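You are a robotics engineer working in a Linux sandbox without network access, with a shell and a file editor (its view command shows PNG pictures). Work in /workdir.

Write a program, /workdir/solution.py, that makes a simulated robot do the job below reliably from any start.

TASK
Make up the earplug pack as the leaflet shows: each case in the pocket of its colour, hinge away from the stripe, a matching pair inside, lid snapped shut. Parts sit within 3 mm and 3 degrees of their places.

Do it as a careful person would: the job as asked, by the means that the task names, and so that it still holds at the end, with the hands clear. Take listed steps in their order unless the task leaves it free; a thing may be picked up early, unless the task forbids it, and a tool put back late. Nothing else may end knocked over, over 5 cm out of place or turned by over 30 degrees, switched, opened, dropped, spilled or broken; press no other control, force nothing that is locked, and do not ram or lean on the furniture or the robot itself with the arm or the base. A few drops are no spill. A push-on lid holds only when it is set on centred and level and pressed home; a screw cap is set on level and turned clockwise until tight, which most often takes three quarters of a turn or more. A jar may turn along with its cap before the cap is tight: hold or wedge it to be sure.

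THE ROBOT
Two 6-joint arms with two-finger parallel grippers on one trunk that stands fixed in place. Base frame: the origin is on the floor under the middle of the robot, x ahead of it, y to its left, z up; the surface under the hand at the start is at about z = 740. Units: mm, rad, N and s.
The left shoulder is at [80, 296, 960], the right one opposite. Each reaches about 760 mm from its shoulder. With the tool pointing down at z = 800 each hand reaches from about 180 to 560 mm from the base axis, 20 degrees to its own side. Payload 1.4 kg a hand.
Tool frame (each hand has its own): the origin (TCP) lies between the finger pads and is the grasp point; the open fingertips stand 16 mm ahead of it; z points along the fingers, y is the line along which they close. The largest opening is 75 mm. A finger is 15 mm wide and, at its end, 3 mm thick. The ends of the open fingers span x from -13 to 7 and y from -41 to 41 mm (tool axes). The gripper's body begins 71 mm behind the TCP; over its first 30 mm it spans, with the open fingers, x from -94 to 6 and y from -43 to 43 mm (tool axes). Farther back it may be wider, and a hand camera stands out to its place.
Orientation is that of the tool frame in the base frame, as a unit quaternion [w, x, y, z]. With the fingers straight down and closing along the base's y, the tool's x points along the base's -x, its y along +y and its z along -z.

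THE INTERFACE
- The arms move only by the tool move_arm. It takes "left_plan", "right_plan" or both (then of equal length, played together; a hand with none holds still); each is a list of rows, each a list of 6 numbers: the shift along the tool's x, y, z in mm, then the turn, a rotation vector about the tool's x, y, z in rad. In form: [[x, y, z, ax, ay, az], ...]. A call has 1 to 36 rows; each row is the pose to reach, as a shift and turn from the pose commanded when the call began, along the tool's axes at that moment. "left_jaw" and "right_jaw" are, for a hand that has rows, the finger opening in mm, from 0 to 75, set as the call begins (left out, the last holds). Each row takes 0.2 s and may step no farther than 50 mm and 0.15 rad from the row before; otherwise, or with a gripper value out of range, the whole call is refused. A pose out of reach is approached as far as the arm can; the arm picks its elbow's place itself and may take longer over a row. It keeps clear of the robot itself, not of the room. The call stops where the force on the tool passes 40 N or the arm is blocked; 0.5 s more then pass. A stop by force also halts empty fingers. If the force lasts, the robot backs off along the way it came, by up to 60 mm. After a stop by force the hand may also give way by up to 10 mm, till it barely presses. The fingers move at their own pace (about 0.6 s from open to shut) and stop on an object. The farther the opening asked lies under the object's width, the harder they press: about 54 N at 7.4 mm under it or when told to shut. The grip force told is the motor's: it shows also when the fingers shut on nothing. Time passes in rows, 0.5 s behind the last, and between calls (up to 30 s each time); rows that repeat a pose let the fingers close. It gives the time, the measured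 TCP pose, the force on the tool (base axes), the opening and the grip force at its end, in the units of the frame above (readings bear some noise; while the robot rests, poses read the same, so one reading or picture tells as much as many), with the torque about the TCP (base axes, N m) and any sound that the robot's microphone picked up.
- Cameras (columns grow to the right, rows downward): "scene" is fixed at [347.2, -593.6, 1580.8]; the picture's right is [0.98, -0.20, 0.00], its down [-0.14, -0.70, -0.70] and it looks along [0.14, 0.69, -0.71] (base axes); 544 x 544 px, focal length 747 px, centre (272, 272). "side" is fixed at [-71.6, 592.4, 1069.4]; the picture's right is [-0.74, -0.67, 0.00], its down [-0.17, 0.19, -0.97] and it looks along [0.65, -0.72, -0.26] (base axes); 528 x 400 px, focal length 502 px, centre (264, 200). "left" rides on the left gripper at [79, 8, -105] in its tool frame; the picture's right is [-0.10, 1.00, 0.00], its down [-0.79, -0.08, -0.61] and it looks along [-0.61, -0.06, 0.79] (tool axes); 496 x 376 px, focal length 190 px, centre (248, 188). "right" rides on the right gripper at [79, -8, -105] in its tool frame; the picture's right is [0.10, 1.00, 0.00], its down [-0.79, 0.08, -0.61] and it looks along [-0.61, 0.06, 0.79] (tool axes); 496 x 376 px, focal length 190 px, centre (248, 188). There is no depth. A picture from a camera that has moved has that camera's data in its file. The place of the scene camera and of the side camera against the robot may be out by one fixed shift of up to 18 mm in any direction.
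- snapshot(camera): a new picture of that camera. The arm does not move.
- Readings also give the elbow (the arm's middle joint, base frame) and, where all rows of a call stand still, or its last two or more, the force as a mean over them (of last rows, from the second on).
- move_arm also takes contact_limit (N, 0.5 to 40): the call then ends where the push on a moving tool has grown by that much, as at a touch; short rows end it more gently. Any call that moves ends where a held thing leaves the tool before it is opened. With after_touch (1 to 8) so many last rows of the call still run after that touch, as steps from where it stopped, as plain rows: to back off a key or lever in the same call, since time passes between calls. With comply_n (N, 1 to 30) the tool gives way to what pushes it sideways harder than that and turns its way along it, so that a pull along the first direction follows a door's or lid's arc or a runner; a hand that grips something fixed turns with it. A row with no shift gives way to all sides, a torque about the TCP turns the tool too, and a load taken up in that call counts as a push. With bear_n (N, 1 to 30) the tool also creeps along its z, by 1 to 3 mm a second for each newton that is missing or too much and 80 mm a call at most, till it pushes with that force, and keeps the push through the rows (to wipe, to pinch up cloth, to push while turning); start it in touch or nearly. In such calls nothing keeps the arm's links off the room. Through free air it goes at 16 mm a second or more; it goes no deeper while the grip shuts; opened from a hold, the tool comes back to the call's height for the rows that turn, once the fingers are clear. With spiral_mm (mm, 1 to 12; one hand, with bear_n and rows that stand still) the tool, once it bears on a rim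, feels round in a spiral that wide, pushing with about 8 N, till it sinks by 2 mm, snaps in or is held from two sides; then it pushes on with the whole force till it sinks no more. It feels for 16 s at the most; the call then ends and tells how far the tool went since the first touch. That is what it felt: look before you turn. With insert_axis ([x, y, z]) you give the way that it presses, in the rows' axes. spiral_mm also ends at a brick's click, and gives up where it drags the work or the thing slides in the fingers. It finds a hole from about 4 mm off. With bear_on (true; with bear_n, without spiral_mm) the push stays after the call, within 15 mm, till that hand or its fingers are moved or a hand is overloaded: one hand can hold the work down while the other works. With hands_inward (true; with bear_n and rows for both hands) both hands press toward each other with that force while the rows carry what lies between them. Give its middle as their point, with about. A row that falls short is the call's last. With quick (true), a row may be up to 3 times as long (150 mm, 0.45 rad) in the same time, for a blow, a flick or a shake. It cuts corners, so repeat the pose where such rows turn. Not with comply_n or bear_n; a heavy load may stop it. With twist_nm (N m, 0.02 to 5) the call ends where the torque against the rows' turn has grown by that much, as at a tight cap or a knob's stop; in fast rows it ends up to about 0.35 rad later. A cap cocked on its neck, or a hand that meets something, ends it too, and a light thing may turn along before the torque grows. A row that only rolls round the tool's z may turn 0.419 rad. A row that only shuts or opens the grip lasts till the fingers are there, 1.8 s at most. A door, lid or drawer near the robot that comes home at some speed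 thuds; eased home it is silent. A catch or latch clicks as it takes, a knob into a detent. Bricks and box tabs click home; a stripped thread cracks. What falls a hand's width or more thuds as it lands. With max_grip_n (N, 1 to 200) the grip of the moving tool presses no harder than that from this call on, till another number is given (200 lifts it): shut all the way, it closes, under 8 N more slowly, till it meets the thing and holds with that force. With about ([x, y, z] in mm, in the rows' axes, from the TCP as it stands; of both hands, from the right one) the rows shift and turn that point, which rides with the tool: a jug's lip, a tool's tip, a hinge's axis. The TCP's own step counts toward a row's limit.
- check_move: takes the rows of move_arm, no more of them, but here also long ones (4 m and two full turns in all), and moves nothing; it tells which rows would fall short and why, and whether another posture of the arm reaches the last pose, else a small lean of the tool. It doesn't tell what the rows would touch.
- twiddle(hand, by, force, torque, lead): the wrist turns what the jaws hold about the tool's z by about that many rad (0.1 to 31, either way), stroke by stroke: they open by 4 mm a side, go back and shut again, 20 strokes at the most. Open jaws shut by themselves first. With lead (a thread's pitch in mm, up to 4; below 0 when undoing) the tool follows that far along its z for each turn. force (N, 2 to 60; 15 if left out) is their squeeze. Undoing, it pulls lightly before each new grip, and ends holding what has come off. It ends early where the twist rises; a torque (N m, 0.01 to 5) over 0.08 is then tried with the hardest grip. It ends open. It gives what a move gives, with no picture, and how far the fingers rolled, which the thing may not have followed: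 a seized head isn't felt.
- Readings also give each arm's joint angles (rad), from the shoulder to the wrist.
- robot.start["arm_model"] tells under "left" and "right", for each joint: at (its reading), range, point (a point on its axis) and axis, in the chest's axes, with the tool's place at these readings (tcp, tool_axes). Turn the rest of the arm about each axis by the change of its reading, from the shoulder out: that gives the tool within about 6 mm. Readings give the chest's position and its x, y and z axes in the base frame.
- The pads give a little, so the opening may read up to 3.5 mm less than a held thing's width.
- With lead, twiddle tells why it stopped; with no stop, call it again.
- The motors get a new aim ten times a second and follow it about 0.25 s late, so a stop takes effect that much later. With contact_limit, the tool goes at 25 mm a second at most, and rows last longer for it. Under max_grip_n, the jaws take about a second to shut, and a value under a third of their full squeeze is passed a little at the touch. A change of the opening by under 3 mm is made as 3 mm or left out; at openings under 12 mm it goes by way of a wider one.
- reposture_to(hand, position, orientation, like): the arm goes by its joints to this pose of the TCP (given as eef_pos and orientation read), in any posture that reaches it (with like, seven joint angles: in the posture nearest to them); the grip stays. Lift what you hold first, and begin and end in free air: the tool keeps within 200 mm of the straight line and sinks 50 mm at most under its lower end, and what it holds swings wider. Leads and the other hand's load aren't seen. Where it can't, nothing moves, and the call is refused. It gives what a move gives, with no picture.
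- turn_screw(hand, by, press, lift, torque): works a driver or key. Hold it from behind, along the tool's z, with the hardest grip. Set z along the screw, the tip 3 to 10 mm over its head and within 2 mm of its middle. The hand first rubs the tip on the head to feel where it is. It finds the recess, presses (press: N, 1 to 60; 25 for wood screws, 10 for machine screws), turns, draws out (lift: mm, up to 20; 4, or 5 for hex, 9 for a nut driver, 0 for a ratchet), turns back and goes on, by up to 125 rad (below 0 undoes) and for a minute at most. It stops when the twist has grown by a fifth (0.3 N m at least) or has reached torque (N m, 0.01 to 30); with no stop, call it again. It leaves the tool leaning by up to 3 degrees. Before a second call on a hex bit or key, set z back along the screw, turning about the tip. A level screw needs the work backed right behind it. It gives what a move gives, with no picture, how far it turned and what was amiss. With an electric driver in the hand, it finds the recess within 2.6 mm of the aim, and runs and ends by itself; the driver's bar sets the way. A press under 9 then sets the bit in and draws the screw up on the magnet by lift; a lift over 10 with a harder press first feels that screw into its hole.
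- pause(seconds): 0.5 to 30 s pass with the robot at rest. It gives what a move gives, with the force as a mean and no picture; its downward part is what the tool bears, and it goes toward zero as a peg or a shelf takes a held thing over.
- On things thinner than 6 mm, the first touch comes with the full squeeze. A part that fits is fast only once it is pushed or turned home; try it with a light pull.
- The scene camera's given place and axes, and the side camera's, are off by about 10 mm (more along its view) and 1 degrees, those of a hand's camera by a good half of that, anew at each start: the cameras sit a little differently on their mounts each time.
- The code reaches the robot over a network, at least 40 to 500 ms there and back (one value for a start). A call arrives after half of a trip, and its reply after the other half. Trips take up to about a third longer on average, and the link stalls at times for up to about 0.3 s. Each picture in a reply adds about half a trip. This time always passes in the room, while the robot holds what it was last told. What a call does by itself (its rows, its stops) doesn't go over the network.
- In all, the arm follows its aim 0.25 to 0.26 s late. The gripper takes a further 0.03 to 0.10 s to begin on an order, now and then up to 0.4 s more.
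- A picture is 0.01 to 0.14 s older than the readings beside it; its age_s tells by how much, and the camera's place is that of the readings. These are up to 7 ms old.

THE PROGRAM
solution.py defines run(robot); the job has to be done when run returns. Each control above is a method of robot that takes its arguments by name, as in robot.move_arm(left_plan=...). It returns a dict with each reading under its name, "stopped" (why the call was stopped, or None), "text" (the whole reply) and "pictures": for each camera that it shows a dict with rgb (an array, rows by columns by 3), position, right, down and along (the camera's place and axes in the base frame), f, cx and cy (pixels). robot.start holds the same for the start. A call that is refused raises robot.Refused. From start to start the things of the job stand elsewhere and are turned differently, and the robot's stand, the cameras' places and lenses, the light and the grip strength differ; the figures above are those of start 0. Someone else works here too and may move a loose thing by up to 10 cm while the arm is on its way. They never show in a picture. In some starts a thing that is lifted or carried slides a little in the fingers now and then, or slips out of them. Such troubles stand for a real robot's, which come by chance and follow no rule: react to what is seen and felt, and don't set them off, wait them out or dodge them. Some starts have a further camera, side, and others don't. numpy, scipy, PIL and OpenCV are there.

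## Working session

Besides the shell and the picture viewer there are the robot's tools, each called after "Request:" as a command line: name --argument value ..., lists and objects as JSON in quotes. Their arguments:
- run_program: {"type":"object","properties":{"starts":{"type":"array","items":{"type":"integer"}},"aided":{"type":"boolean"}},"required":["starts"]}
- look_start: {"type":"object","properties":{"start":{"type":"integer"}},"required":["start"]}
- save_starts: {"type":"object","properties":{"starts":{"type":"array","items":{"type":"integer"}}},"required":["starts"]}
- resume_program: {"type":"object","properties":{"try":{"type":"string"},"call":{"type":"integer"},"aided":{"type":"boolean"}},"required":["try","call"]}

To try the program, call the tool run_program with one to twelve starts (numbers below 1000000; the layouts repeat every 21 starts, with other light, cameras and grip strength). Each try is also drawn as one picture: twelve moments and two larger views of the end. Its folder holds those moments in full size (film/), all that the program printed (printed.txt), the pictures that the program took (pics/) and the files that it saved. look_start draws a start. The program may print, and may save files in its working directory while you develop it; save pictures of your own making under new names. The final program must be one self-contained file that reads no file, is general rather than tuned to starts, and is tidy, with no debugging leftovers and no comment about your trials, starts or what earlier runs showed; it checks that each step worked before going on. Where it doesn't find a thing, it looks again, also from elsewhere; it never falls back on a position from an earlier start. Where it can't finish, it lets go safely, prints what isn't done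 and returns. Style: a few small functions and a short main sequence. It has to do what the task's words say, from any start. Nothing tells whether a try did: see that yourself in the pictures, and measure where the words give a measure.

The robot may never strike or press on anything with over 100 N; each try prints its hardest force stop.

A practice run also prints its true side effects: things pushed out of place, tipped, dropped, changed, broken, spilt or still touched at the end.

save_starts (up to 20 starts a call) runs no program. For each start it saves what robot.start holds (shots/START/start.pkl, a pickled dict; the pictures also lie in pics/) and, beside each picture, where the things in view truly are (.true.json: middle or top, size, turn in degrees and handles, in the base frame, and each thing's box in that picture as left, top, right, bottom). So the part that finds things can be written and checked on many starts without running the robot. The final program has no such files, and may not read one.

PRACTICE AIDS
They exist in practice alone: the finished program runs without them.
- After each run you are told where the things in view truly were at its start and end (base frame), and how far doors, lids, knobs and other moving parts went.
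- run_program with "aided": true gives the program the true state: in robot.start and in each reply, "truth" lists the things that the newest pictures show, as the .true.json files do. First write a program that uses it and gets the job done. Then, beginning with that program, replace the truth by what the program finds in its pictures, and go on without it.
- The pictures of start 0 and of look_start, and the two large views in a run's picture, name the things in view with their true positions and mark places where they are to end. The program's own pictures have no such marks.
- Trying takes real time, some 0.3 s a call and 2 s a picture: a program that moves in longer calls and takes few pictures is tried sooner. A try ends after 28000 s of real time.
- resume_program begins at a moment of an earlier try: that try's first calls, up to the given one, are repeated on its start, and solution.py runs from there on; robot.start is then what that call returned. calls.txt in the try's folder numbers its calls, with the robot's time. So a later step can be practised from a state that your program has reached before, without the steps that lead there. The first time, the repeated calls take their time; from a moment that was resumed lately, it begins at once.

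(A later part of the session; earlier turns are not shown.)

```bash
cd /workdir && cat p1_*.py p2_*.py p3_*.py
```

```text
"""Makes up the earplug pack: cases into their pockets, a pair of plugs into each, lids shut."""
from contextlib import suppress
from copy import copy
from dataclasses import dataclass, replace
from itertools import product

import cv2
import numpy as np
from scipy.spatial.transform import Rotation

cv2.setNumThreads(1)

# ---------------------------------------------------------------- poses (4 x 4 matrices, mm)


def turn(vector):
    return Rotation.from_rotvec(vector).as_matrix()


def turn_vector(matrix):
    return Rotation.from_matrix(matrix[:3, :3]).as_rotvec()


def pose(position=(0, 0, 0), axes=np.eye(3)):
    result = np.eye(4)
    result[:3, :3], result[:3, 3] = axes, position
    return result


def step_pose(step):
    """The pose that a shift and a rotation vector lead to."""
    return pose(step[:3], turn(step[3:6]))


def flat_pose(x, y, z, yaw=0.0):
    return pose((x, y, z), turn([0, 0, yaw]))


def inverse(frame):
    return pose(-frame[:3, :3].T @ frame[:3, 3], frame[:3, :3].T)


def apply(frame, points):
    return np.asarray(points, float) @ frame[:3, :3].T + frame[:3, 3]


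def shifted(frame, shift):
    return pose(frame[:3, 3] + shift, frame[:3, :3])


def at_height(frame, z):
    return shifted(frame, [0, 0, z - frame[2, 3]])


def yaw_of(frame):
    """The heading of a frame, judged by its y axis."""
    return np.arctan2(-frame[0, 1], frame[1, 1])


def hand_axes(lean, yaw=0.0, roll=0.0):
    """Fingers down and closing along y, leant outward, rolled about x and turned about z."""
    return turn([0, 0, yaw]) @ turn([roll, 0, 0]) @ turn([0, -lean, 0]) @ np.diag([-1.0, 1, -1])



# ---------------------------------------------------------------- shapes
# The board's frame has its origin in the middle of the board's top, with x towards the leaflet.
# A case has its origin under its middle and its hinge at +x; a plug has its tip at +x.

COLOURS = ("red", "yellow", "green", "blue")
BOARD_HEIGHT, TABLE = 751.0, -11.0
BOARD_HALF = np.array([109.3, 278.9])
TRAY_X, TRAY_HALF, TRAY_TOP = 30.0, np.array([33.25, 114.2]), 7.8
POCKET_X, POCKET_YS, POCKET_FLOOR = 35.0, (82.5, 27.5, -27.5, -82.5), 3.5
STRIPE_X = 5.9
LEAFLET_FOOT, LEAFLET_SLOPE = 135.0, 0.65
STANDS = np.array([(-72.0, side * (60.0 + 48 * k)) for side in (1, -1) for k in range(4)])
STAND_TOP, PLUG_ON_STAND, PLUG_RADIUS = 10.9, 14.5, 5.55
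CASE_HALF, CASE_HEIGHT, CASE_FLOOR = 17.5, 10.3, 2.4
HINGE = np.array([17.9, 0, CASE_HEIGHT])
LID_OPEN = np.radians(146.8)
ON_LID = pose((CASE_HALF, 0, 0), turn([0, np.radians(36), 0])) @ pose((-CASE_HALF, 0, 0))  # an open case can rock over


def oblong(half_x, half_y, z, pieces=(1, 1)):
    """The corners of a level rectangle, clockwise from above, with its sides cut into pieces."""
    ends = np.array([(-half_x, -half_y, z), (-half_x, half_y, z), (half_x, half_y, z), (half_x, -half_y, z)])
    return np.vstack([np.linspace(ends[k - 1], ends[k], pieces[(k + 1) % 2], endpoint=False) for k in range(4)])


def rounded_square(half, radius, z):
    angles = np.radians([90 * quarter + 30 * k for quarter in range(4) for k in range(4)])
    centres = (half - radius) * np.repeat([(1, 1), (-1, 1), (-1, -1), (1, -1)], 4, axis=0)
    return np.column_stack([centres + radius * np.column_stack([np.cos(angles), np.sin(angles)]), np.full(16, z)])


def fixture_shape():
    """The board, tray, stripes and plug stands: corners, edges, what lies inside those, stands."""
    loops = [(oblong(*BOARD_HALF, 0, (14, 6)) - [0.4, 0, 0], "wood"),
             (oblong(*TRAY_HALF, TRAY_TOP, (6, 2)) + [TRAY_X, 0, 0], "white")]
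    loops += [(oblong(4.97, 16.95, TRAY_TOP + 0.1) + [STRIPE_X, y, 0], "paint") for y in POCKET_YS]
    corners, edges, inside = [], [], []
    for loop, material in loops:
        numbers = len(corners) + np.arange(len(loop))
        edges += zip(numbers, np.roll(numbers, -1))
        inside += [material] * len(loop)
        corners += list(loop)
    stands = len(corners) + np.arange(8 * len(STANDS)).reshape(-1, 8)
    for x, y in STANDS:
        corners += list(np.vstack([oblong(6.8, 9.3, z) for z in (0, STAND_TOP)]) + [x - 2.6, y, 0])
    return np.array(corners), np.array(edges), np.array(inside), stands


FIXTURE, FIXTURE_EDGES, FIXTURE_INSIDE, STAND_PARTS = fixture_shape()
TRAY_PART = np.unique(FIXTURE_EDGES[FIXTURE_INSIDE != "wood"])

# The coloured core of a case (its rims are nearly clear), then the lines where its light floors end.
CASE_BODY = np.vstack([rounded_square(16.9, 6.4, 1.5), rounded_square(15.6, 4.6, 11.3),
                       [(-17.5, -11, 10.25), (-17.5, 11, 10.25), (16.2, 9, 2), (16.2, -9, 2)]])
CASE_LID = np.vstack([rounded_square(17.1, 6.6, CASE_HEIGHT), rounded_square(17.1, 7.2, CASE_HEIGHT + 4.8),
                      [(-15.85, 9, CASE_HEIGHT + 5.5), (-15.85, -9, CASE_HEIGHT + 5.5)]])
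CASE_LINES = np.array([(32, 33), (34, 35), (68, 69)])
PLUG = np.array([(x, radius * np.cos(angle), radius * np.sin(angle)) for angle in np.arange(16) * np.pi / 8
                 for x, radius in ((-12.1, 4.4), (-10.5, 5.9), (-3.5, 5.6), (2.1, 5.3), (9.2, 4.3), (10.9, 2.9))])

# A finger's outline in the tool's frame: down its outer edge, over the tip and up its far edge.
FINGER = np.array([(6, 15.8, -32), (6, 11.6, -22), (6, 7.4, -12), (6, 5.3, -1), (6, 4.0, 6), (6, 2.8, 13), (6, 1.95, 16),
                   (6, 0, 16), (-5.2, 0, 16), (-10.8, 0, 10), (-17.1, 0, 3), (-22.5, 0, -5), (-37.5, 0, -28)]) + [0, 0.4, 0]
FINGER_ROOT = np.array([(6, 0, -12), (6, 7.8, -12), (-27, 0, -12), (6, 27, -55), (6, 0, -55), (-60, 0, -55)])
PALM = np.array([(x, y, z) for x in (-94, 6) for y in (-65, 65) for z in (-50, -75)])
HAND_CAMERA = np.array([(94, y, z) for y in (-20, 0, 20) for z in (-92, -118)])
FINGERTIP = np.array([6.0, 0, 16])


def both_fingers(corners, opening):
    finger = corners + [0, opening / 2, 0]
    return finger * [1, -1, 1], finger[::-1]


@dataclass(eq=False)
class Thing:
    """A case, a plug or a pair of plugs, and its pose on the board."""
    kind: str
    colour: str
    pose: np.ndarray
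    lid: float = LID_OPEN
    on_lid: bool = False
    lost: bool = False
    placed: bool = False
    spots: tuple = ((0, 0, 0),)  # where its plugs lie
    misses: int = 0  # how often the fingers have failed to take it

    def __str__(self):
        return f"{self.colour} {self.kind}"

    def parts(self):
        return [np.arange(32), np.arange(36, 68)] if self.kind == "case" else np.arange(96 * len(self.spots)).reshape(-1, 96)

    def corners(self, lid_change=0.0):
        if self.kind != "case":
            return np.vstack([PLUG + spot for spot in self.spots])
        corners = np.vstack([CASE_BODY, (CASE_LID - HINGE) @ turn([0, self.lid + lid_change, 0]).T + HINGE])
        return apply(ON_LID, corners) if self.on_lid else corners


class Scene:
    """What is known of the board: its things, its pockets' colours, and how its tray has shifted."""

    def __init__(self):
        self.cases = {colour: Thing("case", colour, pose(), lost=True) for colour in COLOURS}
        self.plugs = {colour: [Thing("plug", colour, pose(), lost=True) for _ in range(2)] for colour in COLOURS}
        self.pairs = {colour: Thing("pair", colour, pose(), lost=True) for colour in COLOURS}
        self.things = list(self.cases.values()) + sum(self.plugs.values(), [])
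        self.pocket_ys, self.tray = {}, pose()

    def known(self, but=None):
        return [thing for thing in (*self.things, *self.pairs.values()) if not thing.lost and thing is not but]

    def pocket(self, colour):
        return self.tray @ flat_pose(POCKET_X, self.pocket_ys[colour], POCKET_FLOOR)

# ---------------------------------------------------------------- pictures and outline fitting

TINTS = {"red": (3.0, 1.5), "yellow": (-1.5, -3.0), "green": (-3.5, -2.0), "blue": (-1.5, 2.5)}


def ramp(value, low, high):
    return np.clip((value - low) / (high - low), 0, 1)


class View:
    """A picture, its camera's pose, and how much each pixel looks like each material."""

    def __init__(self, picture, gains=1.0):
        self.rgb = (picture["rgb"] * gains).astype(np.float32)
        self.focal = picture["f"]
        self.centre = np.array([picture["cx"], picture["cy"]]) - 0.5
        axes = np.column_stack([picture[name] for name in ("right", "down", "along")])
        self.camera = pose(picture["position"], Rotation.from_matrix(axes).as_matrix())
        self.hidden = np.zeros(self.rgb.shape[:2], np.uint8)
        soft = cv2.GaussianBlur(self.rgb, (0, 0), 0.7) + 3
        warm, cold = np.log(soft[..., 0] / soft[..., 1]), np.log(soft[..., 2] / soft[..., 1])
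        light = soft.max(axis=2)
        lit = ramp(light, 10, 18)
        self.looks = {
            "red": ramp(warm, 0.6, 0.9) * ramp(cold, -1.3, -1.0) * lit,
            "yellow": ramp(cold, -0.8, -1.15) * ramp(warm, -0.1, 0.1) * ramp(warm, 0.85, 0.65) * lit,
            "green": ramp(warm, -0.1, -0.45) * ramp(warm + cold, -0.62, -0.9) * ramp(cold, 0.0, -0.2) * lit,
            "blue": ramp(cold, -0.05, 0.25) * ramp(warm, 0.1, -0.1) * lit,
            "wood": ramp(warm - cold, 0.37, 0.55) * ramp(warm, 0.0, 0.12) * ramp(warm, 0.7, 0.55)
            * ramp(cold, -1.1, -0.85) * ramp(light, 20, 45),
            "white": ramp(np.hypot(warm - 0.09, cold + 0.12), 0.31, 0.17) * ramp(light, 35, 80),
            "dark": ramp(light, 85, 50),
            "light": 2.5 * np.log(light),
        }
        self.looks["paint"] = np.max([self.looks[colour] for colour in COLOURS], axis=0)
        for colour, (by_warm, by_cold) in TINTS.items():
            self.looks[colour + " tint"] = by_warm * warm + by_cold * cold

    def project(self, points):
        """Pixels of points given in the camera's frame."""
        return self.centre + self.focal * points[..., :2] / np.maximum(points[..., 2:], 5.0)

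    def pixels(self, points):
        return self.project(apply(inverse(self.camera), points))

    def on_plane(self, pixels, height):
        """Where the rays of these pixels meet a level plane."""
        rays = np.insert((np.asarray(pixels) - self.centre) / self.focal, 2, 1.0, axis=-1)
        rays = rays @ self.camera[:3, :3].T
        return self.camera[:3, 3] + rays * (height - self.camera[2, 3]) / np.minimum(rays[..., 2:], -1e-3)

    def shows(self, pixels):
        return sample(1 - self.hidden, pixels, cv2.INTER_NEAREST) > 0

    def cover(self, mask, points, margin):
        """Marks the outline of a convex body (camera frame) in a mask."""
        hull = np.round(cv2.convexHull(self.project(points).astype(np.float32))).astype(np.int32)
        cv2.fillConvexPoly(mask, hull, 1)
        if margin:
            cv2.polylines(mask, [hull], True, 1, 2 * margin)


def sample(image, pixels, how=cv2.INTER_LINEAR):
    spots = np.asarray(pixels, np.float32)
    values = cv2.remap(image, spots.reshape(len(spots), -1, 2), None, how)
    return values.reshape(spots.shape[:-1] + image.shape[2:])


def edge_points(view, corners, edges, spacing=3.0):
    """Spreads points over edges (pairs of corner numbers, the inside on their right in the picture).

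    Gives each point's edge and its share of the way along it."""
    first, last = corners[edges[:, 0]], corners[edges[:, 1]]
    counts = np.ceil(np.linalg.norm(view.project(last) - view.project(first), axis=1) / spacing)
    counts = np.clip(counts, 1, 40).astype(int)
    which = np.repeat(np.arange(len(edges)), counts)
    rank = np.arange(len(which)) - np.repeat(np.cumsum(counts) - counts, counts)
    ahead = np.minimum(first[which, 2], last[which, 2]) > 15
    return which[ahead], ((rank + 0.5) / counts[which])[ahead]


def find_edges(view, pixels, normals, inside, reach):
    """Seeks, along each normal, the edge at which the given material ends: its offset and trust."""
    steps = np.arange(-2 * reach - 6, 2 * reach + 7) / 2
    spots = pixels[:, None] + steps[:, None] * normals[:, None]
    along = 0.8 * normals[:, None, ::-1] * [1, -1]
    colour = sum(sample(view.rgb, spots + k * along) for k in (-1, 0, 1)) / 3
    look = np.zeros(spots.shape[:2])
    for name in set(inside):
        look[inside == name] = sample(view.looks[name], spots[inside == name])
    count = len(steps) - 12

    def at(values, *shifts):
        return sum(values[:, 6 + k:6 + k + count] for k in shifts) / len(shifts)

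    within, beyond = at(colour, -3, -4), at(colour, 3, 4)
    change = at(colour, 1, 2) - at(colour, -1, -2)
    strength = np.linalg.norm(change / (within + beyond + 24), axis=2)
    pale = np.isin(inside, ("wood", "white"))[:, None]
    darker = ramp(within.sum(axis=2) / (beyond.sum(axis=2) + 1), 1.3, 1.9) * pale
    ends = at(look, -3, -4, -5) - at(look, 3, 4, 5) * (1 - darker)
    seen = view.shows(spots)
    score = ends * np.sqrt(ramp(strength, 0.03, np.where(pale, 0.25, 0.5))) * (at(seen * 1.0, -4, 0, 4) == 1)
    best = np.argmax(score * (1 - 0.4 * (steps[6:-6] / reach) ** 2), axis=1)
    rows = np.arange(len(pixels))[:, None]
    near = colour[rows, best[:, None] + np.arange(2, 11)]
    span = near[:, -2:].mean(axis=1) - near[:, :2].mean(axis=1)
    slope = np.maximum(np.einsum("nkc,nc->nk", np.diff(near, axis=1), span), 0) ** 2 + 1e-9
    fine = slope @ (np.arange(8) - 3.5) / slope.sum(axis=1) / 2
    return steps[6:-6][best] + fine, ramp(score[rows[:, 0], best], 0.12, 0.5)


class Outline:
    """Points on the edges that a model shows in a view."""

    def __init__(self, view, corners, edges, inside, keep=None):
        which, share = edge_points(view, corners, edges)
        self.view, self.edges, self.share, self.inside = view, edges[which], share[:, None], inside[which]
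        self.pixels = self.place(corners)
        ends = view.project(corners[self.edges])
        way = ends[:, 1] - ends[:, 0]
        self.normals = way[:, ::-1] * [1, -1] / (np.linalg.norm(way, axis=1, keepdims=True) + 1e-9)
        if len(which):
            good = view.shows(self.pixels) & (keep(self.pixels, which) if keep else True)
            for name in ("edges", "share", "inside", "pixels", "normals"):
                setattr(self, name, getattr(self, name)[good])

    def place(self, corners):
        return self.view.project(corners[self.edges[:, 0]] * (1 - self.share) + corners[self.edges[:, 1]] * self.share)

    def best_shift(self, reach):
        """The shift in the picture that best brings the outline onto its materials' borders."""
        steps = np.arange(-reach, reach + 1, 2.0)
        shifts = np.stack(np.meshgrid(steps, steps), axis=-1).reshape(-1, 2)
        score = np.zeros(len(shifts))
        for name in set(self.inside) - {"light"}:
            chosen = np.flatnonzero(self.inside == name)[::2]
            spots, out = self.pixels[chosen] + shifts[:, None], 2.5 * self.normals[chosen]
            look = self.view.looks[name.split()[0]]
            gain = (sample(look, spots - out) - sample(look, spots + out)) * self.view.shows(spots + out)
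            score += gain.sum(axis=1) * (2 if name == "paint" else 1)
        return shifts[np.argmax(score * (1 - 0.1 * (shifts ** 2).sum(axis=1) / reach ** 2))]


def fit(models, spread, reaches, search=0):
    """Fits numbers to the outlines seen. A model is (view, corners(numbers), outline(corners)).

    The numbers start at zero and are held there by their spread. Gives them, the share of the
    outline that was found, and their remaining covariance."""
    spread = np.asarray(spread, float)
    numbers, share, information = np.zeros(len(spread)), 0.0, np.diag(spread ** -2.0)
    for reach in ([None] if search else []) + list(reaches):
        slopes, gaps, trusts, worths = [], [], [], []
        for view, corners, outline_of in models:
            outline = outline_of(corners(numbers))
            if len(outline.pixels) < 4:
                continue
            if reach is None:
                gap, trust = outline.normals @ outline.best_shift(search), np.ones(len(outline.pixels))
            else:
                gap, trust = find_edges(view, outline.pixels, outline.normals, outline.inside, reach)
            moved = [outline.place(corners(numbers + nudge)) - outline.pixels for nudge in np.diag(spread * 0.01)]
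            slopes.append(np.einsum("knc,nc->nk", moved, outline.normals) / (spread * 0.01))
            gaps.append(gap), trusts.append(trust)
            worths.append(np.where(outline.inside == "light", 6.0 if (reach or 9) < 5 else 0.0, 1.0))
        if not gaps:
            return numbers, 0.0, np.diag(spread ** 2)
        slope, gap, trust = np.vstack(slopes), np.concatenate(gaps), np.concatenate(trusts)
        change, scale = np.zeros(len(spread)), max(0.4, (reach or 20) / 4)
        for widen in (4, 2, 1, 1):
            miss = gap - slope @ change
            weight = trust * np.concatenate(worths) / (1 + (miss / (widen * scale)) ** 2) ** 2 / (2 * scale) ** 2
            information = slope.T * weight @ slope + np.diag(spread ** -2.0)
            change = np.linalg.solve(information, slope.T * weight @ gap - numbers / spread ** 2)
        numbers = numbers + change
        share = float(np.mean((trust > 0.3) & (np.abs(gap - slope @ change) < 1.0)))
    return numbers, share, np.linalg.inv(information)


def hull_edges(view, corners, numbers):
    hull = numbers[cv2.convexHull(view.project(corners[numbers]).astype(np.float32), returnPoints=False)[:, 0]]
    return np.column_stack([hull, np.roll(hull, -1)])


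def body_outline(view, corners, parts, material, lines=()):
    """The outline of a body made of convex parts (lists of corner numbers), and its light borders."""
    hulls = [hull_edges(view, corners, part) for part in parts]
    owner = np.concatenate([np.full(len(hull), k) for k, hull in enumerate(hulls)] + [np.full(len(lines), -1)])

    def outermost(pixels, which):
        good = np.ones(len(pixels), bool)
        for k, part in enumerate(parts if len(parts) > 1 else []):
            mask = np.zeros_like(view.hidden)
            view.cover(mask, corners[part], 2)
            good &= np.isin(owner[which], (k, -1)) | (sample(mask, pixels, cv2.INTER_NEAREST) == 0)
        return good

    return Outline(view, corners, np.vstack(hulls + list(lines)), np.where(owner < 0, "light", material), outermost)
```

```bash
cd /workdir && cat p4_*.py p5_*.py
```

```text
# ---------------------------------------------------------------- finding things in a picture

GOOD_MATCH, CLEAR_MATCH = 0.57, 0.7
WOOD_HUE = np.array([1.31, 1.0, 0.63])


def hide_hand(view, mount, opening):
    to_camera = inverse(mount)
    for part in both_fingers(FINGER[2:-1], opening) + both_fingers(FINGER_ROOT, opening) + (PALM,):
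        view.cover(view.hidden, apply(to_camera, part), 1)


def with_things_hidden(view, things):
    result = copy(view)
    result.hidden = np.max([view.hidden] + [silhouette(view, thing, 1) for thing in things], axis=0)
    return result


def fit_mount(mount, shots):
    """Corrects the camera's pose on the hand by the fingers, seen in (view, opening) shots."""
    steps = np.column_stack([np.arange(len(FINGER) - 1), np.arange(1, len(FINGER))])
    edges = np.vstack([steps, steps + len(FINGER)])

    def model(view, opening):
        fingers = np.vstack(both_fingers(FINGER, opening))
        return (view, lambda numbers: apply(inverse(mount @ step_pose(numbers)), fingers),
                lambda corners: Outline(view, corners, edges, np.full(len(edges), "dark")))

    numbers, share, _ = fit([model(*shot) for shot in shots], [5, 5, 8, 0.008, 0.008, 0.008], [8, 6, 4, 3, 2], 20)
    return mount @ step_pose(numbers), share


def board_pattern(x, y):
    """How much wood, and how much paint, speaks for the board at these points of its frame."""
    def within(centre_x, centre_y, half):
        return (np.abs(x - centre_x) < half[0]) & (np.abs(y - centre_y) < half[1])

    wood = 2.0 * within(0, 0, BOARD_HALF) - within(0, 0, BOARD_HALF + 30) - 4.0 * within(TRAY_X, 0, TRAY_HALF)
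    paint = sum(6.0 * within(STRIPE_X, pocket_y, (9, 20)) for pocket_y in POCKET_YS)
    return wood, paint


def rough_board_pose(view):
    """Where the board lies in the frame that the view's camera is given in."""
    cell = 5.0
    xs, ys = np.arange(0, 1000, cell), np.arange(-750, 750, cell)
    points = np.stack(np.meshgrid(xs, ys, [BOARD_HEIGHT], indexing="ij"), axis=-1)[:, :, 0]
    pixels = view.pixels(points)
    seen = view.shows(pixels) & (apply(inverse(view.camera), points)[..., 2] > 50)
    maps = [(2 * sample(view.looks["wood"], pixels) - 1) * seen, sample(view.looks["paint"], pixels) * seen]
    x, y = np.meshgrid(np.arange(-54, 55) * cell, np.arange(-70, 71) * cell, indexing="ij")
    found = []
    for yaw in np.radians(np.arange(-30, 31, 3)):
        pattern = board_pattern(x * np.cos(yaw) + y * np.sin(yaw), y * np.cos(yaw) - x * np.sin(yaw))
        score = sum(cv2.matchTemplate(layer, weights.astype(np.float32), cv2.TM_CCORR) for layer, weights in zip(maps, pattern))
        row, column = np.unravel_index(np.argmax(score), score.shape)
        found.append((score.max(), xs[row + 54], ys[column + 70], yaw))
    _, x, y, yaw = max(found)
    return flat_pose(x, y, BOARD_HEIGHT, yaw)


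def white_balance(view):
    """The gains that give the board's wood its usual hue in a view that is placed on the board."""
    pixels = view.pixels([(x, y, 0) for x in (-100, -45, -30, -15, 95) for y in range(-260, 261, 8)])
    wood = np.median(sample(view.rgb, pixels)[view.shows(pixels)], axis=0)
    return np.clip(WOOD_HUE * wood[1] / wood, 0.8, 1.25)


def tray_step(numbers):
    return flat_pose(numbers[0], numbers[1], 0, numbers[2])


def fit_camera(view, tray, root, doubt):
    """Fits six numbers for the camera (root makes a step of them) and three for the tray's shift."""
    def corners_for(numbers):
        corners = FIXTURE.copy()
        corners[TRAY_PART] = apply(tray @ tray_step(numbers[6:]), corners[TRAY_PART])
        return apply(inverse(view.camera @ step_pose(root @ numbers[:6])), corners)

    def outline_of(corners):
        stands = [hull_edges(view, corners, part)[:, ::-1] for part in STAND_PARTS if corners[part, 2].min() > 20]
        edges = np.vstack([FIXTURE_EDGES] + stands)
        return Outline(view, corners, edges, np.append(FIXTURE_INSIDE, ["wood"] * (len(edges) - len(FIXTURE_EDGES))))

    reaches = [reach for reach in (14, 10, 8, 6) if reach < 2 * doubt] + [5, 3, 2]
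    return fit([(view, corners_for, outline_of)], [1] * 6 + [0.3, 0.3, 0.002], reaches, 30 if doubt > 6 else 0)


def silhouette(view, thing, margin):
    mask, corners = np.zeros_like(view.hidden), apply(inverse(view.camera) @ thing.pose, thing.corners())
    for part in thing.parts() if corners[:, 2].min() > 20 else []:
        view.cover(mask, corners[part], margin)
    return mask


def overlap(view, thing):
    """The share of a thing's outline that its colour fills, less the share that spills round it."""
    inner, outer = (silhouette(view, thing, margin) > view.hidden for margin in (0, 4))
    look = view.looks[thing.colour]
    return float((2 * look[inner].sum() - look[outer].sum()) / max(inner.sum(), 30))


def aligned(view, thing):
    """Shifts a thing to where its outline holds most of its colour."""
    inner, outer = (silhouette(view, thing, margin) for margin in (0, 4))
    x, y, width, height = cv2.boundingRect(outer)
    if not inner.any():
        return thing
    reach = max(width, height) // 3
    look = np.pad(view.looks[thing.colour] * (view.hidden == 0), reach)[y:y + height + 2 * reach, x:x + width + 2 * reach]
    weights = (2 * inner.astype(np.float32) - outer)[y:y + height, x:x + width]
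    shift = np.subtract(cv2.minMaxLoc(cv2.matchTemplate(look, weights, cv2.TM_CCORR))[3], reach)
    middle = apply(thing.pose, thing.corners().mean(axis=0))
    return replace(thing, pose=shifted(thing.pose, view.on_plane(view.pixels(middle) + shift, middle[2]) - middle))


def fit_thing(views, thing, spread):
    """Fits a thing's pose and lid; spread tells how far each may be off. Gives it and its share."""
    def model(view):
        start = inverse(view.camera) @ thing.pose
        x, y, z = inverse(start)[:3, 3]
        from_front = thing.kind == "case" and not thing.on_lid and -x > abs(y) and z > 0.35 * np.hypot(x, y)
        lines = CASE_LINES[:3 if thing.lid > 2 else 2 if thing.lid > 1.2 else 0] if from_front else []
        return (view, lambda numbers: apply(start @ step_pose(numbers), thing.corners(numbers[6])),
                lambda corners: body_outline(view, corners, thing.parts(), thing.colour + " tint", lines))

    numbers, share, _ = fit([model(view) for view in views], np.maximum(spread, 1e-4), [4, 3, 2])
    return replace(thing, pose=thing.pose @ step_pose(numbers), lid=thing.lid + numbers[6]), share


def nearest_pocket(y):
    return flat_pose(POCKET_X, min(POCKET_YS, key=lambda pocket_y: abs(pocket_y - y)), POCKET_FLOOR)


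def rest_height(kind, x, y):
    """The height of the origin of a thing that lies at this place."""
    lift = 0.0 if kind == "case" else PLUG_RADIUS
    to_pocket = np.abs(nearest_pocket(y)[:2, 3] - [x, y]).max()
    if kind == "plug" and np.all(np.abs(STANDS - [x, y]) < [10, 8], axis=1).any():
        return PLUG_ON_STAND
    if to_pocket < (2.5 if kind == "case" else 14):
        return POCKET_FLOOR + (0 if kind == "case" else CASE_FLOOR + lift)
    if np.all(np.abs([x - TRAY_X, y]) < TRAY_HALF):
        return TRAY_TOP + lift
    return lift + (0.0 if np.all(np.abs([x, y]) < BOARD_HALF) else TABLE)


def in_holder(thing):
    """Whether a thing lies squarely in a pocket or on a stand."""
    holders = [nearest_pocket(thing.pose[1, 3])[:3, 3]] if thing.kind == "case" else np.insert(STANDS, 2, PLUG_ON_STAND, axis=1)
    return np.abs(holders - thing.pose[:3, 3]).max(axis=1).min() < 2.5 and abs(yaw_of(thing.pose)) < 0.3


def fit_lying(view, thing):
    """Fits a thing that lies at rest. Gives it and how well it matches; to lie in a holder counts for more."""
    thing, share = fit_thing([view], thing, [6, 6, 0, 0, 0, 0.2, 0.005])
    return thing, (2 * share + overlap(view, thing)) / 3 + 0.12 * in_holder(thing)


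def guesses(view, thing, pixel):
    """Ways in which a thing could lie so that the middle of its colour shows at a pixel."""
    middle = thing.corners().mean(axis=0)
    places = [(*STANDS[0],), (POCKET_X, POCKET_YS[0]), (STRIPE_X, 0), (-50, 0), (-200, 0)]
    for height, yaw in product({rest_height(thing.kind, *place) for place in places}, np.radians(np.arange(0, 360, 20))):
        x, y, _ = view.on_plane(pixel, height + middle[2]) - turn([0, 0, yaw]) @ middle
        guess = aligned(view, replace(thing, pose=flat_pose(x, y, height, yaw)))
        if rest_height(thing.kind, *guess.pose[:2, 3]) == height:
            yield guess


def candidates(view, thing):
    """All places where a view shows the like of a thing, each with how well it matches."""
    mask = (view.looks[thing.colour] > 0.4) & (view.hidden == 0)
    mask = cv2.morphologyEx(mask.astype(np.uint8), cv2.MORPH_CLOSE, np.ones((3, 3)))
    _, _, sizes, middles = cv2.connectedComponentsWithStats(mask)
    smallest, largest = (700, 4000) if thing.kind == "case" else np.array([50, 520]) * len(thing.spots)
    found = []
    for size, pixel in zip(sizes[1:, cv2.CC_STAT_AREA], middles[1:]):
        point = view.on_plane(pixel, TRAY_TOP)
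        area = size * (apply(inverse(view.camera), point)[2] / view.focal) ** 2
        on_stripe = abs(point[0] - STRIPE_X) < 4 and min(abs(point[1] - y) for y in POCKET_YS) < 6
        if smallest < area < largest and -220 < point[0] < 150 and abs(point[1] - view.camera[1, 3]) < 170 and not on_stripe:
            for on_lid in {False, thing.kind == "case" and thing.lid > 0}:
                ranked = sorted(guesses(view, replace(thing, on_lid=on_lid), pixel), key=lambda guess: -overlap(view, guess))
                found += [fit_lying(view, guess) for guess in ranked[:5]]
            if thing.kind == "case":
                found.append(fit_lying(view, replace(thing, pose=nearest_pocket(point[1]), on_lid=False)))
    return found


def sight(view, thing, scene):
    """Finds a thing in a view, at its last place or else anywhere. Tells whether it is there."""
    view = with_things_hidden(view, [other for other in scene.known(but=thing) if other.colour == thing.colour])
    best, match = (thing, 0.0) if thing.lost else fit_lying(view, thing)
    if match < CLEAR_MATCH:
        doubt = 0.0 if thing.on_lid else 0.07 if match < GOOD_MATCH else 0.2  # a case on its lid looks like one turned round
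        rivals = [(rival, its_match - doubt * rival.on_lid) for rival, its_match in candidates(view, thing)]
        best, match = max([(best, match)] + rivals, key=lambda fitted: fitted[1])
    if thing.kind == "plug" and match > 0:
        turned = fit_lying(view, replace(best, pose=best.pose @ flat_pose(0, 0, 0, np.pi)))
        best, match = max((best, match), turned, key=lambda fitted: fitted[1])
    thing.lost = match < GOOD_MATCH
    if not thing.lost:
        thing.pose, thing.on_lid = best.pose, best.on_lid
    return not thing.lost


def stripes_in(view):
    """The pockets whose stripes a view shows, by colour."""
    found = {}
    for y, colour in product(POCKET_YS, COLOURS):
        pixels = view.pixels([(STRIPE_X, y + shift, TRAY_TOP) for shift in np.linspace(-12, 12, 9)])
        if np.mean(sample(view.looks[colour], pixels) * view.shows(pixels)) > 0.5:
            found[colour] = y
    return found


def plugs_in(view, pocket):
    """How far to the left of a case's middle each plug in it lies, told by the plug's dark grooves."""
    ys = np.arange(-15, 15.1, 0.5)
    spots = np.stack(np.meshgrid(np.arange(-9, 14, 0.5), ys, [CASE_FLOOR + 1.5 * PLUG_RADIUS], indexing="ij"), axis=-1)
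    light = np.log(sample(view.rgb.max(axis=2), view.pixels(apply(pocket, spots[:, :, 0]))) + 3)
    grooves = cv2.morphologyEx(cv2.GaussianBlur(light, (0, 0), 1), cv2.MORPH_BLACKHAT, np.ones((11, 1)))
    score = np.convolve(grooves.mean(axis=0), np.ones(15) / 15, "same") * (np.abs(ys) < 12)
    least, found = max(0.045, score.max() / 2.5), []
    while score.max() > least:
        found.append(ys[np.argmax(score)])
        score[np.abs(ys - found[-1]) < 10] = 0
    return found


# ---------------------------------------------------------------- the arms

JOINTS = [0, 1, 3, 4, 5, 6]
# How far each joint trails its command, when turning backward and forward.
FRICTION = np.array([(6.8, 32.5, 16, 15.5, 12, 11.5), (7.4, 25, 13, 13.5, 14, 12)]) * 1e-3
SCATTER = np.array([2, 4.5, 9, 5.5, 2, 2]) * 1e-3  # how far from its goal a joint that has moved comes to rest
STIFFNESS = np.array([80, 80, 80, 20, 20, 10]) * 1e3  # N mm per rad
SHOULDER = np.eye(6)[1]
JOINT_DOUBT, BOARD_DOUBT = [0.015, 0.02, 0.02, 0.05, 0.05, 0.05], [30, 30, 8, 0.015, 0.015, 0.06]


class Trouble(Exception):
    """A step did not work out."""


def difference(target, frame):
    """The shift and the rotation vector that lead from a frame to a target."""
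    return np.append(target[:3, 3] - frame[:3, 3], turn_vector(target[:3, :3] @ frame[:3, :3].T))


def moved_by(frame, change):
    return pose(frame[:3, 3] + change[:3], turn(change[3:]) @ frame[:3, :3])


class Chain:
    """An arm's kinematics in the base frame."""

    def __init__(self, model, chest):
        self.home, self.limits = np.array(model["at"])[JOINTS], np.array(model["range"])[JOINTS]
        self.limits[2, 0] = 0.3
        self.points = np.array(model["point"])[JOINTS] + chest
        self.axes = np.array(model["axis"])[JOINTS]
        self.axes /= np.linalg.norm(self.axes, axis=1, keepdims=True)
        self.end = pose(np.add(model["tcp"], chest), Rotation.from_matrix(np.transpose(model["tool_axes"])).as_matrix())

    def tool(self, joints):
        return self.tool_and_slopes(joints)[0]

    def tool_and_slopes(self, joints):
        frame, axes, points = np.eye(4), [], []
        for axis, point, rotation in zip(self.axes, self.points, turn(self.axes * (joints - self.home)[:, None])):
            axes.append(frame[:3, :3] @ axis), points.append(apply(frame, point))
            frame = frame @ pose(point - rotation @ point, rotation)
        tool = frame @ self.end
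        return tool, np.hstack([np.cross(axes, tool[:3, 3] - points), axes]).T

    def load(self, joints):
        """The joints' friction against its usual size: the shoulder's grows with the wrist's reach."""
        lifts = self.tool_and_slopes(joints)[1][2]
        return 1 + SHOULDER * (lifts[3] - lifts[1] - 450) / 490

    def solve(self, target, joints):
        """The joint angles for a pose, sought from the given ones, and how far they miss it."""
        weights = np.array([1, 1, 1, 200, 200, 200.0])
        for _ in range(30):
            tool, slopes = self.tool_and_slopes(joints)
            miss, slopes = difference(target, tool) * weights, slopes * weights[:, None]
            if np.linalg.norm(miss) < 0.02:
                break
            step = np.linalg.solve(slopes.T @ slopes + 4 * np.eye(6), slopes.T @ miss)
            joints = np.clip(joints + step * min(1, 0.4 / np.abs(step).max()), *self.limits.T)
        return joints, np.linalg.norm(miss)


class Arm:
    """One arm, steered by where its fingertips truly are on the board.

    A Kalman filter learns the errors of the joint readings and of the board's pose from each
    picture of the hand's camera."""

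    def __init__(self, robot, side, scene):
        self.robot, self.side, self.scene, self.reading = robot, side, scene, robot.start
        self.friction, self.gains = FRICTION.copy(), np.ones(3)
        self.parked, self.sees_board, self.clicks = False, False, 0
        self.sign = 1 if side == "left" else -1
        self.chain = Chain(robot.start["arm_model"][side], robot.start["chest position"])
        self.aim = self.chain.tool(self.joints)
        camera = View(robot.start["pictures"][side]).camera
        self.mount, self.tool_from_camera = inverse(self.aim) @ camera, apply(inverse(camera), robot.start[side + "_eef_pos"])
        self.board, self.errors, self.residue = np.eye(4), np.zeros(12), np.zeros(6)
        self.doubt = np.diag(JOINT_DOUBT + BOARD_DOUBT) ** 2

    @property
    def joints(self):
        return np.array(self.reading[self.side + "_joint angles"])[JOINTS]

    @property
    def opening(self):
        return self.reading[self.side + "_gripper_width"]

    @property
    def tips(self):
        """The frame between the fingertips' lowest corners, on the board."""
        return moved_by(self.tips_for(self.joints, self.errors), self.residue)

    def tips_for(self, joints, errors):
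        return inverse(self.board @ step_pose(errors[6:])) @ self.chain.tool(joints + errors[:6]) @ pose(FINGERTIP)

    def joints_for(self, tips, near):
        tool = self.board @ step_pose(self.errors[6:]) @ moved_by(tips, -self.residue) @ pose(-FINGERTIP)
        joints, miss = self.chain.solve(tool, near + self.errors[:6])
        return joints - self.errors[:6], miss

    def slopes(self, joints):
        """How the fingertips' frame shifts and turns with each joint."""
        here = self.tips_for(joints, self.errors)
        return np.column_stack([difference(self.tips_for(joints + nudge, self.errors), here) for nudge in np.eye(6) * 1e-4]) * 1e4

    def reaches(self, tips, straightest_elbow):
        if abs(yaw_of(tips)) > 2.3:
            return False
        joints, miss = self.joints_for(tips, np.array([0, 0.6, 1.5, 0.7, 1.57, 0]))
        room = np.minimum(joints - self.chain.limits[:, 0], self.chain.limits[:, 1] - joints)
        return miss < 0.5 and room.min() > 0.05 and joints[2] > straightest_elbow

    def note(self, reading):
        self.reading = reading
        self.clicks += "click" in str(reading.get("heard"))

    def play(self, commands, opening=None, **options):
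        """Sends rows of joint commands, as the poses that they stand for."""
        poses = [self.aim]
        for command in commands:
            last, target = poses[-1], self.chain.tool(np.clip(command, *self.chain.limits.T))
            change = difference(target, last)
            count = int(max(np.linalg.norm(change[:3]) / 48, np.linalg.norm(change[3:]) / 0.145)) + 1
            poses += [moved_by(last, change * (k + 1) / count) for k in range(count)]
        if opening is not None:
            options[self.side + "_jaw"] = float(np.clip(opening, 0, 75))
        for first in range(1, len(poses), 36):
            rows = poses[first:first + 36]
            steps = [inverse(self.aim) @ target for target in rows]
            options[self.side + "_plan"] = [[*step[:3, 3], *turn_vector(step)] for step in steps]
            self.parked = False
            self.note(self.robot.move_arm(**options))
            self.aim = self.chain.tool(self.joints) if self.reading["stopped"] else rows[-1]
            if self.reading["stopped"]:
                raise Trouble(f"the {self.side} arm stopped: {self.reading['stopped']}")

    def follow(self, path, touching=False, **options):
        """Runs along joint angles, leading each moving joint by what friction holds it back."""
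        path = np.vstack([self.joints, path])
        ways = np.clip(np.diff(path, axis=0) / 0.0003, -1, 1)
        lead = ways * np.where(ways > 0, self.friction[1], self.friction[0]) * [self.chain.load(joints) for joints in path[1:]]
        rows = path[1:] + lead
        self.play([path[0] + 0.8 * lead[0], *rows, rows[-1], rows[-1], path[-1]], **options)
        short = np.clip((path[-1] - self.joints) * ways[-1], -0.008, 0.008) * (np.abs(ways[-1]) == 1) * (not touching)
        self.friction[(ways[-1] > 0) * 1, np.arange(6)] += 0.35 * short
        self.friction = np.clip(self.friction, 0.6 * FRICTION, 1.5 * FRICTION)

    def trace(self, poses, **options):
        """Takes the fingertips through poses that lie close together."""
        joints, path = self.joints, []
        for target in poses:
            joints, miss = self.joints_for(target, joints)
            path.append(joints)
        if miss > 3:
            raise Trouble(f"the {self.side} arm can't reach there")
        self.follow(path, **options)

    def go(self, target, pace=20.0, **options):
        """Takes the fingertips to a pose along a straight line, at about pace mm a row."""
        change = difference(target, self.tips)
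        count = int(np.clip(max(np.linalg.norm(change[:3]) / pace, np.linalg.norm(change[3:]) / 0.05) + 1, 2, 32))
        shares = (1 - np.cos(np.linspace(0, np.pi, count + 1)[1:])) / 2
        self.trace([moved_by(self.tips, change * share) for share in shares], **options)

    def nudge(self, change, weights):
        """Makes a small change of pose with just those joints whose scatter is worth it."""
        slopes, wanted = weights @ self.slopes(self.joints), weights @ change
        choices = []
        for used in list(product((0, 1), repeat=6))[1:]:
            part = slopes * used
            step = np.linalg.solve(part.T @ part + 400 * np.eye(6), part.T @ wanted)
            choices.append((np.sum((wanted - part @ step) ** 2) + 0.4 * np.sum((SCATTER * part) ** 2), step))
        step = min(choices, key=lambda choice: choice[0])[1]
        self.follow(self.joints + np.outer([0.5, 1], step))

    def swing(self, joints):
        """How the fingertips' frame changes with each millimetre that the shoulder alone raises it."""
        change = self.slopes(joints) @ SHOULDER
        return change / change[2]

    def lower(self, depth):
        """Lowers the fingertips by the shoulder alone, so that the other joints add no scatter."""
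        step = -depth * SHOULDER / (self.slopes(self.joints)[2] @ SHOULDER)
        count = int(abs(depth) / 3) + 1
        self.follow(self.joints + np.outer(np.arange(1, count + 1) / count, step), touching=True)

    def press(self, force):
        """Pushes with a force (along the board's axes) on what the fingertips touch, then eases off."""
        strain = np.array(force) @ self.slopes(self.joints)[:3] / STIFFNESS
        self.play(self.joints + np.outer([0.25, 0.5, 0.7, 0.85, 1, 1, 1, 0.7, 0.35, 0], strain))

    def set_fingers(self, opening, rows=3, **options):
        self.play([self.joints] * rows, opening, **options)

    def snapshot(self):
        """Takes a picture that goes with the readings: where the arm has crept on, both are taken anew."""
        for _ in range(3):
            view = View(self.robot.snapshot(camera=self.side)["pictures"][self.side], self.gains)
            read = np.array(self.reading[self.side + "_eef_pos"])
            if np.linalg.norm(apply(view.camera, self.tool_from_camera) - read) < 1.8:
                break
            self.note(self.robot.pause(seconds=0.5))
            if np.linalg.norm(self.reading[self.side + "_eef_pos"] - read) < 0.6:
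                break
        return view

    def camera_for(self, errors):
        return self.tips_for(self.joints, errors) @ pose(-FINGERTIP) @ self.mount

    def find_mount(self):
        """Finds the camera's place on the hand from the fingers, seen at two openings."""
        shots = [(self.snapshot(), self.opening)]
        self.set_fingers(75)
        mount, share = fit_mount(self.mount, shots + [(self.snapshot(), self.opening)])
        if share < 0.4:
            raise Trouble(f"the {self.side} camera doesn't find the fingers")
        self.mount = mount

    def find_board(self):
        """Finds the board afresh, wherever it lies in the camera's view."""
        self.board, self.errors[6:], self.residue = np.eye(4), 0, np.zeros(6)
        self.doubt = np.diag(JOINT_DOUBT + BOARD_DOUBT) ** 2
        view = self.snapshot()
        hide_hand(view, self.mount, self.opening)
        view.camera = self.camera_for(self.errors)
        self.board = rough_board_pose(view)
        self.gains = self.gains * white_balance(self.look(view))

    def look(self, view=None):
        """Takes a picture and finds the hand's place from it. Gives it, placed on the board."""
        view = view or self.snapshot()
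        hide_hand(view, self.mount, self.opening)
        view.camera = self.camera_for(self.errors)
        steps = [inverse(view.camera) @ self.camera_for(self.errors + nudge) for nudge in np.eye(12) * 1e-4]
        slopes = np.array([[*step[:3, 3], *turn_vector(step)] for step in steps]).T * 1e4
        passing = slopes[:, :6] @ slopes[:, :6].T * 1.2e-3 ** 2 + np.diag([0.4, 0.4, 0.4, 0.002, 0.002, 0.002]) ** 2
        root = np.linalg.cholesky(slopes @ self.doubt @ slopes.T + passing)
        doubt = 3 * np.linalg.norm(root * np.array([1.5, 1.5, 0.5, 190, 190, 100])[:, None]) / np.sqrt(2)
        numbers, share, remaining = fit_camera(with_things_hidden(view, self.scene.known()), self.scene.tray, root, doubt)
        self.sees_board = share > 0.3
        if not self.sees_board:
            raise Trouble(f"the {self.side} camera doesn't find the board")
        self.scene.tray = self.scene.tray @ tray_step(numbers[6:])
        numbers, remaining = numbers[:6], remaining[:6, :6]
        gain = self.doubt @ slopes.T @ np.linalg.inv(root).T
        self.errors = self.errors + gain @ numbers
        self.doubt = self.doubt - gain @ (np.eye(6) - remaining) @ gain.T + np.diag([4e-4] * 6 + [0.1] * 3 + [0] * 3) ** 2
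        view.camera = view.camera @ step_pose(root @ numbers)
        self.residue = difference(view.camera @ inverse(self.mount) @ pose(FINGERTIP), self.tips_for(self.joints, self.errors))
        return view
```

```bash
cd /workdir && cat p6_*.py
```

```text
# ---------------------------------------------------------------- picking, placing and shutting

TRAVEL, OVER_LIDS = 45.0, 64.0  # the fingertips' height on the way, and where they cross an open lid
HOVER = 10.0  # how far above its place a thing is lined up
OVER_RIM = 16.2  # the height at which fingers let plugs go: they have no room to open inside a case
LID_REACH = 37.7  # from a hinge to the fingers that touch the free edge of its lid


@dataclass
class Grip:
    """A way to hold a thing."""
    width: float  # the opening that the fingers read on it
    ready: float  # the opening on the way down to it
    release: float  # the opening that lets it go
    squeeze: float
    leeway: tuple  # how far from their place the fingertips may be
    pose: np.ndarray = None  # of the fingertips, on the thing


@dataclass
class Landing:
    """How a thing is lowered into its place."""
    fit: tuple  # how far from over its place it may be when it is lowered
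    twist: float  # and by how many degrees it may be turned
    sink: float  # how far it is steered beyond its place
    leeway: tuple  # how far from its place it may be let go


INTO_POCKET = Landing((1.0, 0.7, 3), 1.5, 2, (2.2, 2.0, 2.1))
ONTO_BOARD = Landing((1.0, 1.0, 3), 1.5, 0, (1.2, 1.6, 1.4))
INTO_CASE = Landing((0.9, 0.7, 3), 0.8, -0.2, (1.2, 0.9, 0.9))
GRIPS = {"case": Grip(34.3, 47, 44, 15, (2.5, 1.2, 0.9)), "wall": Grip(1.0, 15, 12, 10, (2.0, 1.5, 0.9)),
         "plug": Grip(10.7, 21, 14, 10, (1.8, 1.2, 0.8)), "pair": Grip(21.8, 39, 24.8, 10, (1.5, 1.0, 0.7))}


def grips(thing, anyhow=False):
    """The ways to hold a thing, the best first: across its middle and, on demand, by a wall or an end."""
    spots = [(thing.kind, (0, 0, 6.5) if thing.kind == "case" else (0, 0, -0.8), 0)]
    if anyhow and thing.kind == "case":
        spots += [("wall", (-16.7, 0, 6.5), np.pi / 2), ("wall", (0, 16.7, 6.5), 0), ("wall", (0, -16.7, 6.5), 0)]
    if anyhow and thing.kind == "plug":
        spots += [("plug", (-8, 0, -0.8), 0), ("plug", (7, 0, -0.8), 0)]
    leans = np.roll(np.radians([28, 33, 38, 43, 15, 5]), -thing.misses)
    for (name, middle, heading), flip, lean in product(spots, (0, np.pi), leans):
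        yield replace(GRIPS[name], pose=flat_pose(*middle, heading + flip) @ pose((-3, 0, 0), hand_axes(lean)))


def clearance(scene, thing, points):
    """How far points keep from all but one thing, on their way straight down."""
    bodies = [FIXTURE[part] for part in (TRAY_PART, *STAND_PARTS)]
    bodies += [apply(other.pose, other.corners())[part] for other in scene.known(but=thing) for part in other.parts()]
    gaps = [-cv2.pointPolygonTest(cv2.convexHull(body[:, :2].astype(np.float32)), (x, y), True)
            for body in bodies for x, y, z in points if z < body[:, 2].max()]
    return min(gaps + list(LEAFLET_FOOT + LEAFLET_SLOPE * points[:, 2] - points[:, 0]))


def free_grips(scene, thing, places, room, anyhow=False):
    """The grips for which the open hand has room when the thing lies at these places."""
    for grip in grips(thing, anyhow):
        hand = np.vstack(both_fingers(FINGER, grip.ready) + (PALM, HAND_CAMERA)) - FINGERTIP
        if all(clearance(scene, thing, apply(place @ grip.pose, hand)) > room for place in places):
            yield grip


def weights_for(leeway, heading=0.0, swing=np.zeros(6), twist=1.5):
    """Weighs a change of pose by its leeway, as it will stand after a swing has undone its height."""
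    shear = np.eye(6) - np.outer(swing * [1, 1, 0, 1, 1, 1], np.eye(6)[2])
    return np.kron(np.eye(2), turn([0, 0, -heading])) @ shear / np.array([*leeway, *np.radians([2.5, 3, twist])])[:, None]


def rise(arm, height=TRAVEL):
    if arm.tips[2, 3] < height - 8:
        arm.go(at_height(arm.tips, height), pace=10)


def travel(arm, target, height=TRAVEL, **options):
    """Rises, then goes over to a pose above the target."""
    rise(arm)
    arm.go(at_height(target, height), **options)


def settle(arm, aim, weights):
    """Corrects the hand until it is where aim(), which looks anew each time, wants it."""
    for tries in range(10):
        change = difference(aim(), arm.tips)
        if np.abs(weights @ change).max() < 1 + 0.1 * tries:
            return
        arm.nudge(change, weights)
    raise Trouble(f"the {arm.side} hand doesn't get to its place")


def holds(arm, grip):
    return abs(arm.opening - grip.width) < 2.5


def pick(arm, thing, grip):
    """Grips a thing. Gives the grip as it has turned out."""
    def aim():
        view = arm.look()
        if thing.kind == "case":
            seen, match = fit_lying(view, thing)
            if match < 0.45:
                raise Trouble(f"the {thing} isn't where it was")
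            thing.pose = seen.pose
        return thing.pose @ grip.pose

    travel(arm, thing.pose @ grip.pose, opening=grip.ready)
    before = thing.pose
    sight(arm.look(), thing, arm.scene)
    change = difference(thing.pose, before)
    if thing.lost or thing.on_lid or np.linalg.norm(change[:3]) > 6 or abs(change[5]) > 0.3:
        thing.lost |= thing.kind != "plug"
        raise Trouble(f"the {thing} isn't where it was")
    thing.misses += 1
    arm.go(shifted(thing.pose @ grip.pose, [0, 0, 1]), pace=8)
    settle(arm, aim, weights_for(grip.leeway, yaw_of(arm.tips)))
    square = flat_pose(*grip.pose[:3, 3], yaw_of(grip.pose))
    offset = inverse(thing.pose @ square) @ arm.tips
    arm.set_fingers(0, rows=6, max_grip_n=grip.squeeze)
    thing.spots = np.clip(thing.spots, -PLUG_RADIUS, PLUG_RADIUS)
    if not holds(arm, grip):
        arm.set_fingers(grip.ready)
        raise Trouble(f"the fingers missed the {thing}")
    thing.misses = 0
    return replace(grip, pose=square @ pose(offset[:3, 3] * [1, 0, 1], hand_axes(np.arctan2(offset[0, 2], -offset[2, 2]))))


def look_at_held(arm, thing, grip):
    """Looks how a thing lies in the fingers, in case that it has slid. Gives their pose on it."""
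    thing.pose = arm.tips @ inverse(grip.pose)
    view = arm.look()
    if not holds(arm, grip):
        raise Trouble(f"the {thing} has slipped out")
    thing.pose = arm.tips @ inverse(grip.pose)
    if thing.kind == "case" or thing.pose[0, 3] < -30:
        twist = 0.02 if thing.kind == "case" else 0.003
        thing.pose = fit_thing([view], thing, [0.15, 0.3, 1.0, 0.003, 0.02, twist, 0.005])[0].pose
    return inverse(thing.pose) @ arm.tips


def let_go(arm, thing, grip, place):
    arm.set_fingers(grip.release)
    thing.pose = place
    arm.lower(-8)
    rise(arm)


def set_down(arm, thing, grip, place):
    """Sets a held thing down on the bare board."""
    target = place @ grip.pose
    travel(arm, target)
    with suppress(Trouble):
        look_at_held(arm, thing, grip)
    arm.go(shifted(target, [0, 0, 5]), pace=8)
    arm.lower(arm.tips[2, 3] - target[2, 3])
    let_go(arm, thing, grip, place)


def land(arm, thing, grip, aim, landing):
    """Lines a held thing up over its place and lowers it, till the fingertips are at aim(hold)."""
    def above():
        return shifted(moved_by(aim(look_at_held(arm, thing, grip)), swing * (HOVER - 2)), [0, 0, 2])

    swing = arm.swing(arm.joints_for(aim(grip.pose), arm.joints)[0])
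    travel(arm, moved_by(aim(grip.pose), swing * HOVER))
    for tries in range(8):
        leeway = np.array(landing.leeway) * (1 + 0.08 * tries)
        arm.go(above(), pace=8)
        settle(arm, above, weights_for(landing.fit, swing=swing, twist=landing.twist))
        gap = arm.tips[2, 3] - aim(inverse(thing.pose) @ arm.tips)[2, 3]
        for _ in range(3):
            arm.lower(gap + landing.sink)
            *aside, gap = -difference(aim(look_at_held(arm, thing, grip)), arm.tips)[:3]
            if gap < leeway[2]:
                break
        if np.all(np.abs([*aside, gap]) < leeway):
            return
    raise Trouble(f"the {thing} doesn't go down into its place")


def put(arm, thing, grip, goal):
    """Puts a held thing at goal(): a case into its pocket, or plugs onto the board or into a case."""
    if thing.kind == "case":
        land(arm, thing, grip, lambda hold: goal() @ hold, INTO_POCKET)
        arm.press((-3.5, 0, 0))  # takes up the play now, or shutting the lid would jolt the plugs
    elif goal()[2, 3] < TRAY_TOP:
        land(arm, thing, grip, lambda hold: goal() @ hold, ONTO_BOARD)
    else:
        travel(arm, flat_pose(-45, goal()[1, 3], 0) @ grip.pose)
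        grip = replace(grip, pose=look_at_held(arm, thing, grip))
        land(arm, thing, grip, lambda hold: at_height(goal() @ hold, OVER_RIM), INTO_CASE)
    let_go(arm, thing, grip, goal())


def rock_back(arm, case):
    """Brings a case that lies on its lid back onto its base, by pressing its raised floor down."""
    arm.look()
    for point in ((2, 0, 32), (-1, 0, 16), (-5, 0, 6.5)):
        arm.go(pose(apply(case.pose, point), arm.tips[:3, :3]), pace=4)
    case.on_lid = False
    rise(arm)


def lid_path(case, lean):
    """Poses for the fingers, whose near edges push a lid's free edge up and towards its hinge.

    Pushed so, the case stays down in its pocket. Once the lid lies along the fingers, their tips
    carry it on round until it is flat."""
    outward = np.exp(1j * lean)
    run_up = LID_REACH * np.exp(1j * (np.pi - LID_OPEN)) + outward * np.array([7 - 19j, 6 - 16j, 4.5 - 13j, 2.5 - 9.5j, -5.5j, -3 - 1.5j])
    sweep = (LID_REACH - 3.5) * np.exp(1j * np.linspace(np.radians(39), lean + np.radians(81), 14)) - 2
    tips = np.append(run_up, sweep) - 10j * outward
    carry_on = abs(tips[-1] + 2) * np.exp(1j * np.linspace(np.angle(tips[-1] + 2), np.radians(162), 8)[1:]) - 2
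    return [case.pose @ pose(HINGE + (tip.real, 0, tip.imag), hand_axes(lean)) for tip in np.append(tips, carry_on)]


def shut_lid(arm, path):
    """Swings a lid over and, without letting it spring back, presses it home till it clicks."""
    def aim():
        arm.look()
        return path[0]

    rise(arm, OVER_LIDS + 3)
    travel(arm, path[0], OVER_LIDS, opening=14)
    with suppress(Trouble):
        arm.look()
    arm.go(shifted(path[0], [1, 0, 10]), pace=8)
    arm.go(aim(), pace=4)
    settle(arm, aim, weights_for((2, 2, 2)))
    clicks = arm.clicks
    arm.trace(path[1:], touching=True)
    for force in (7, 11, 16, 22):
        if arm.clicks == clicks and arm.tips[2, 3] > 19:
            arm.press((0, 0, -force))
    arm.lower(-8)
    arm.go(shifted(arm.tips, [-8, 0, 28]), pace=8)
```

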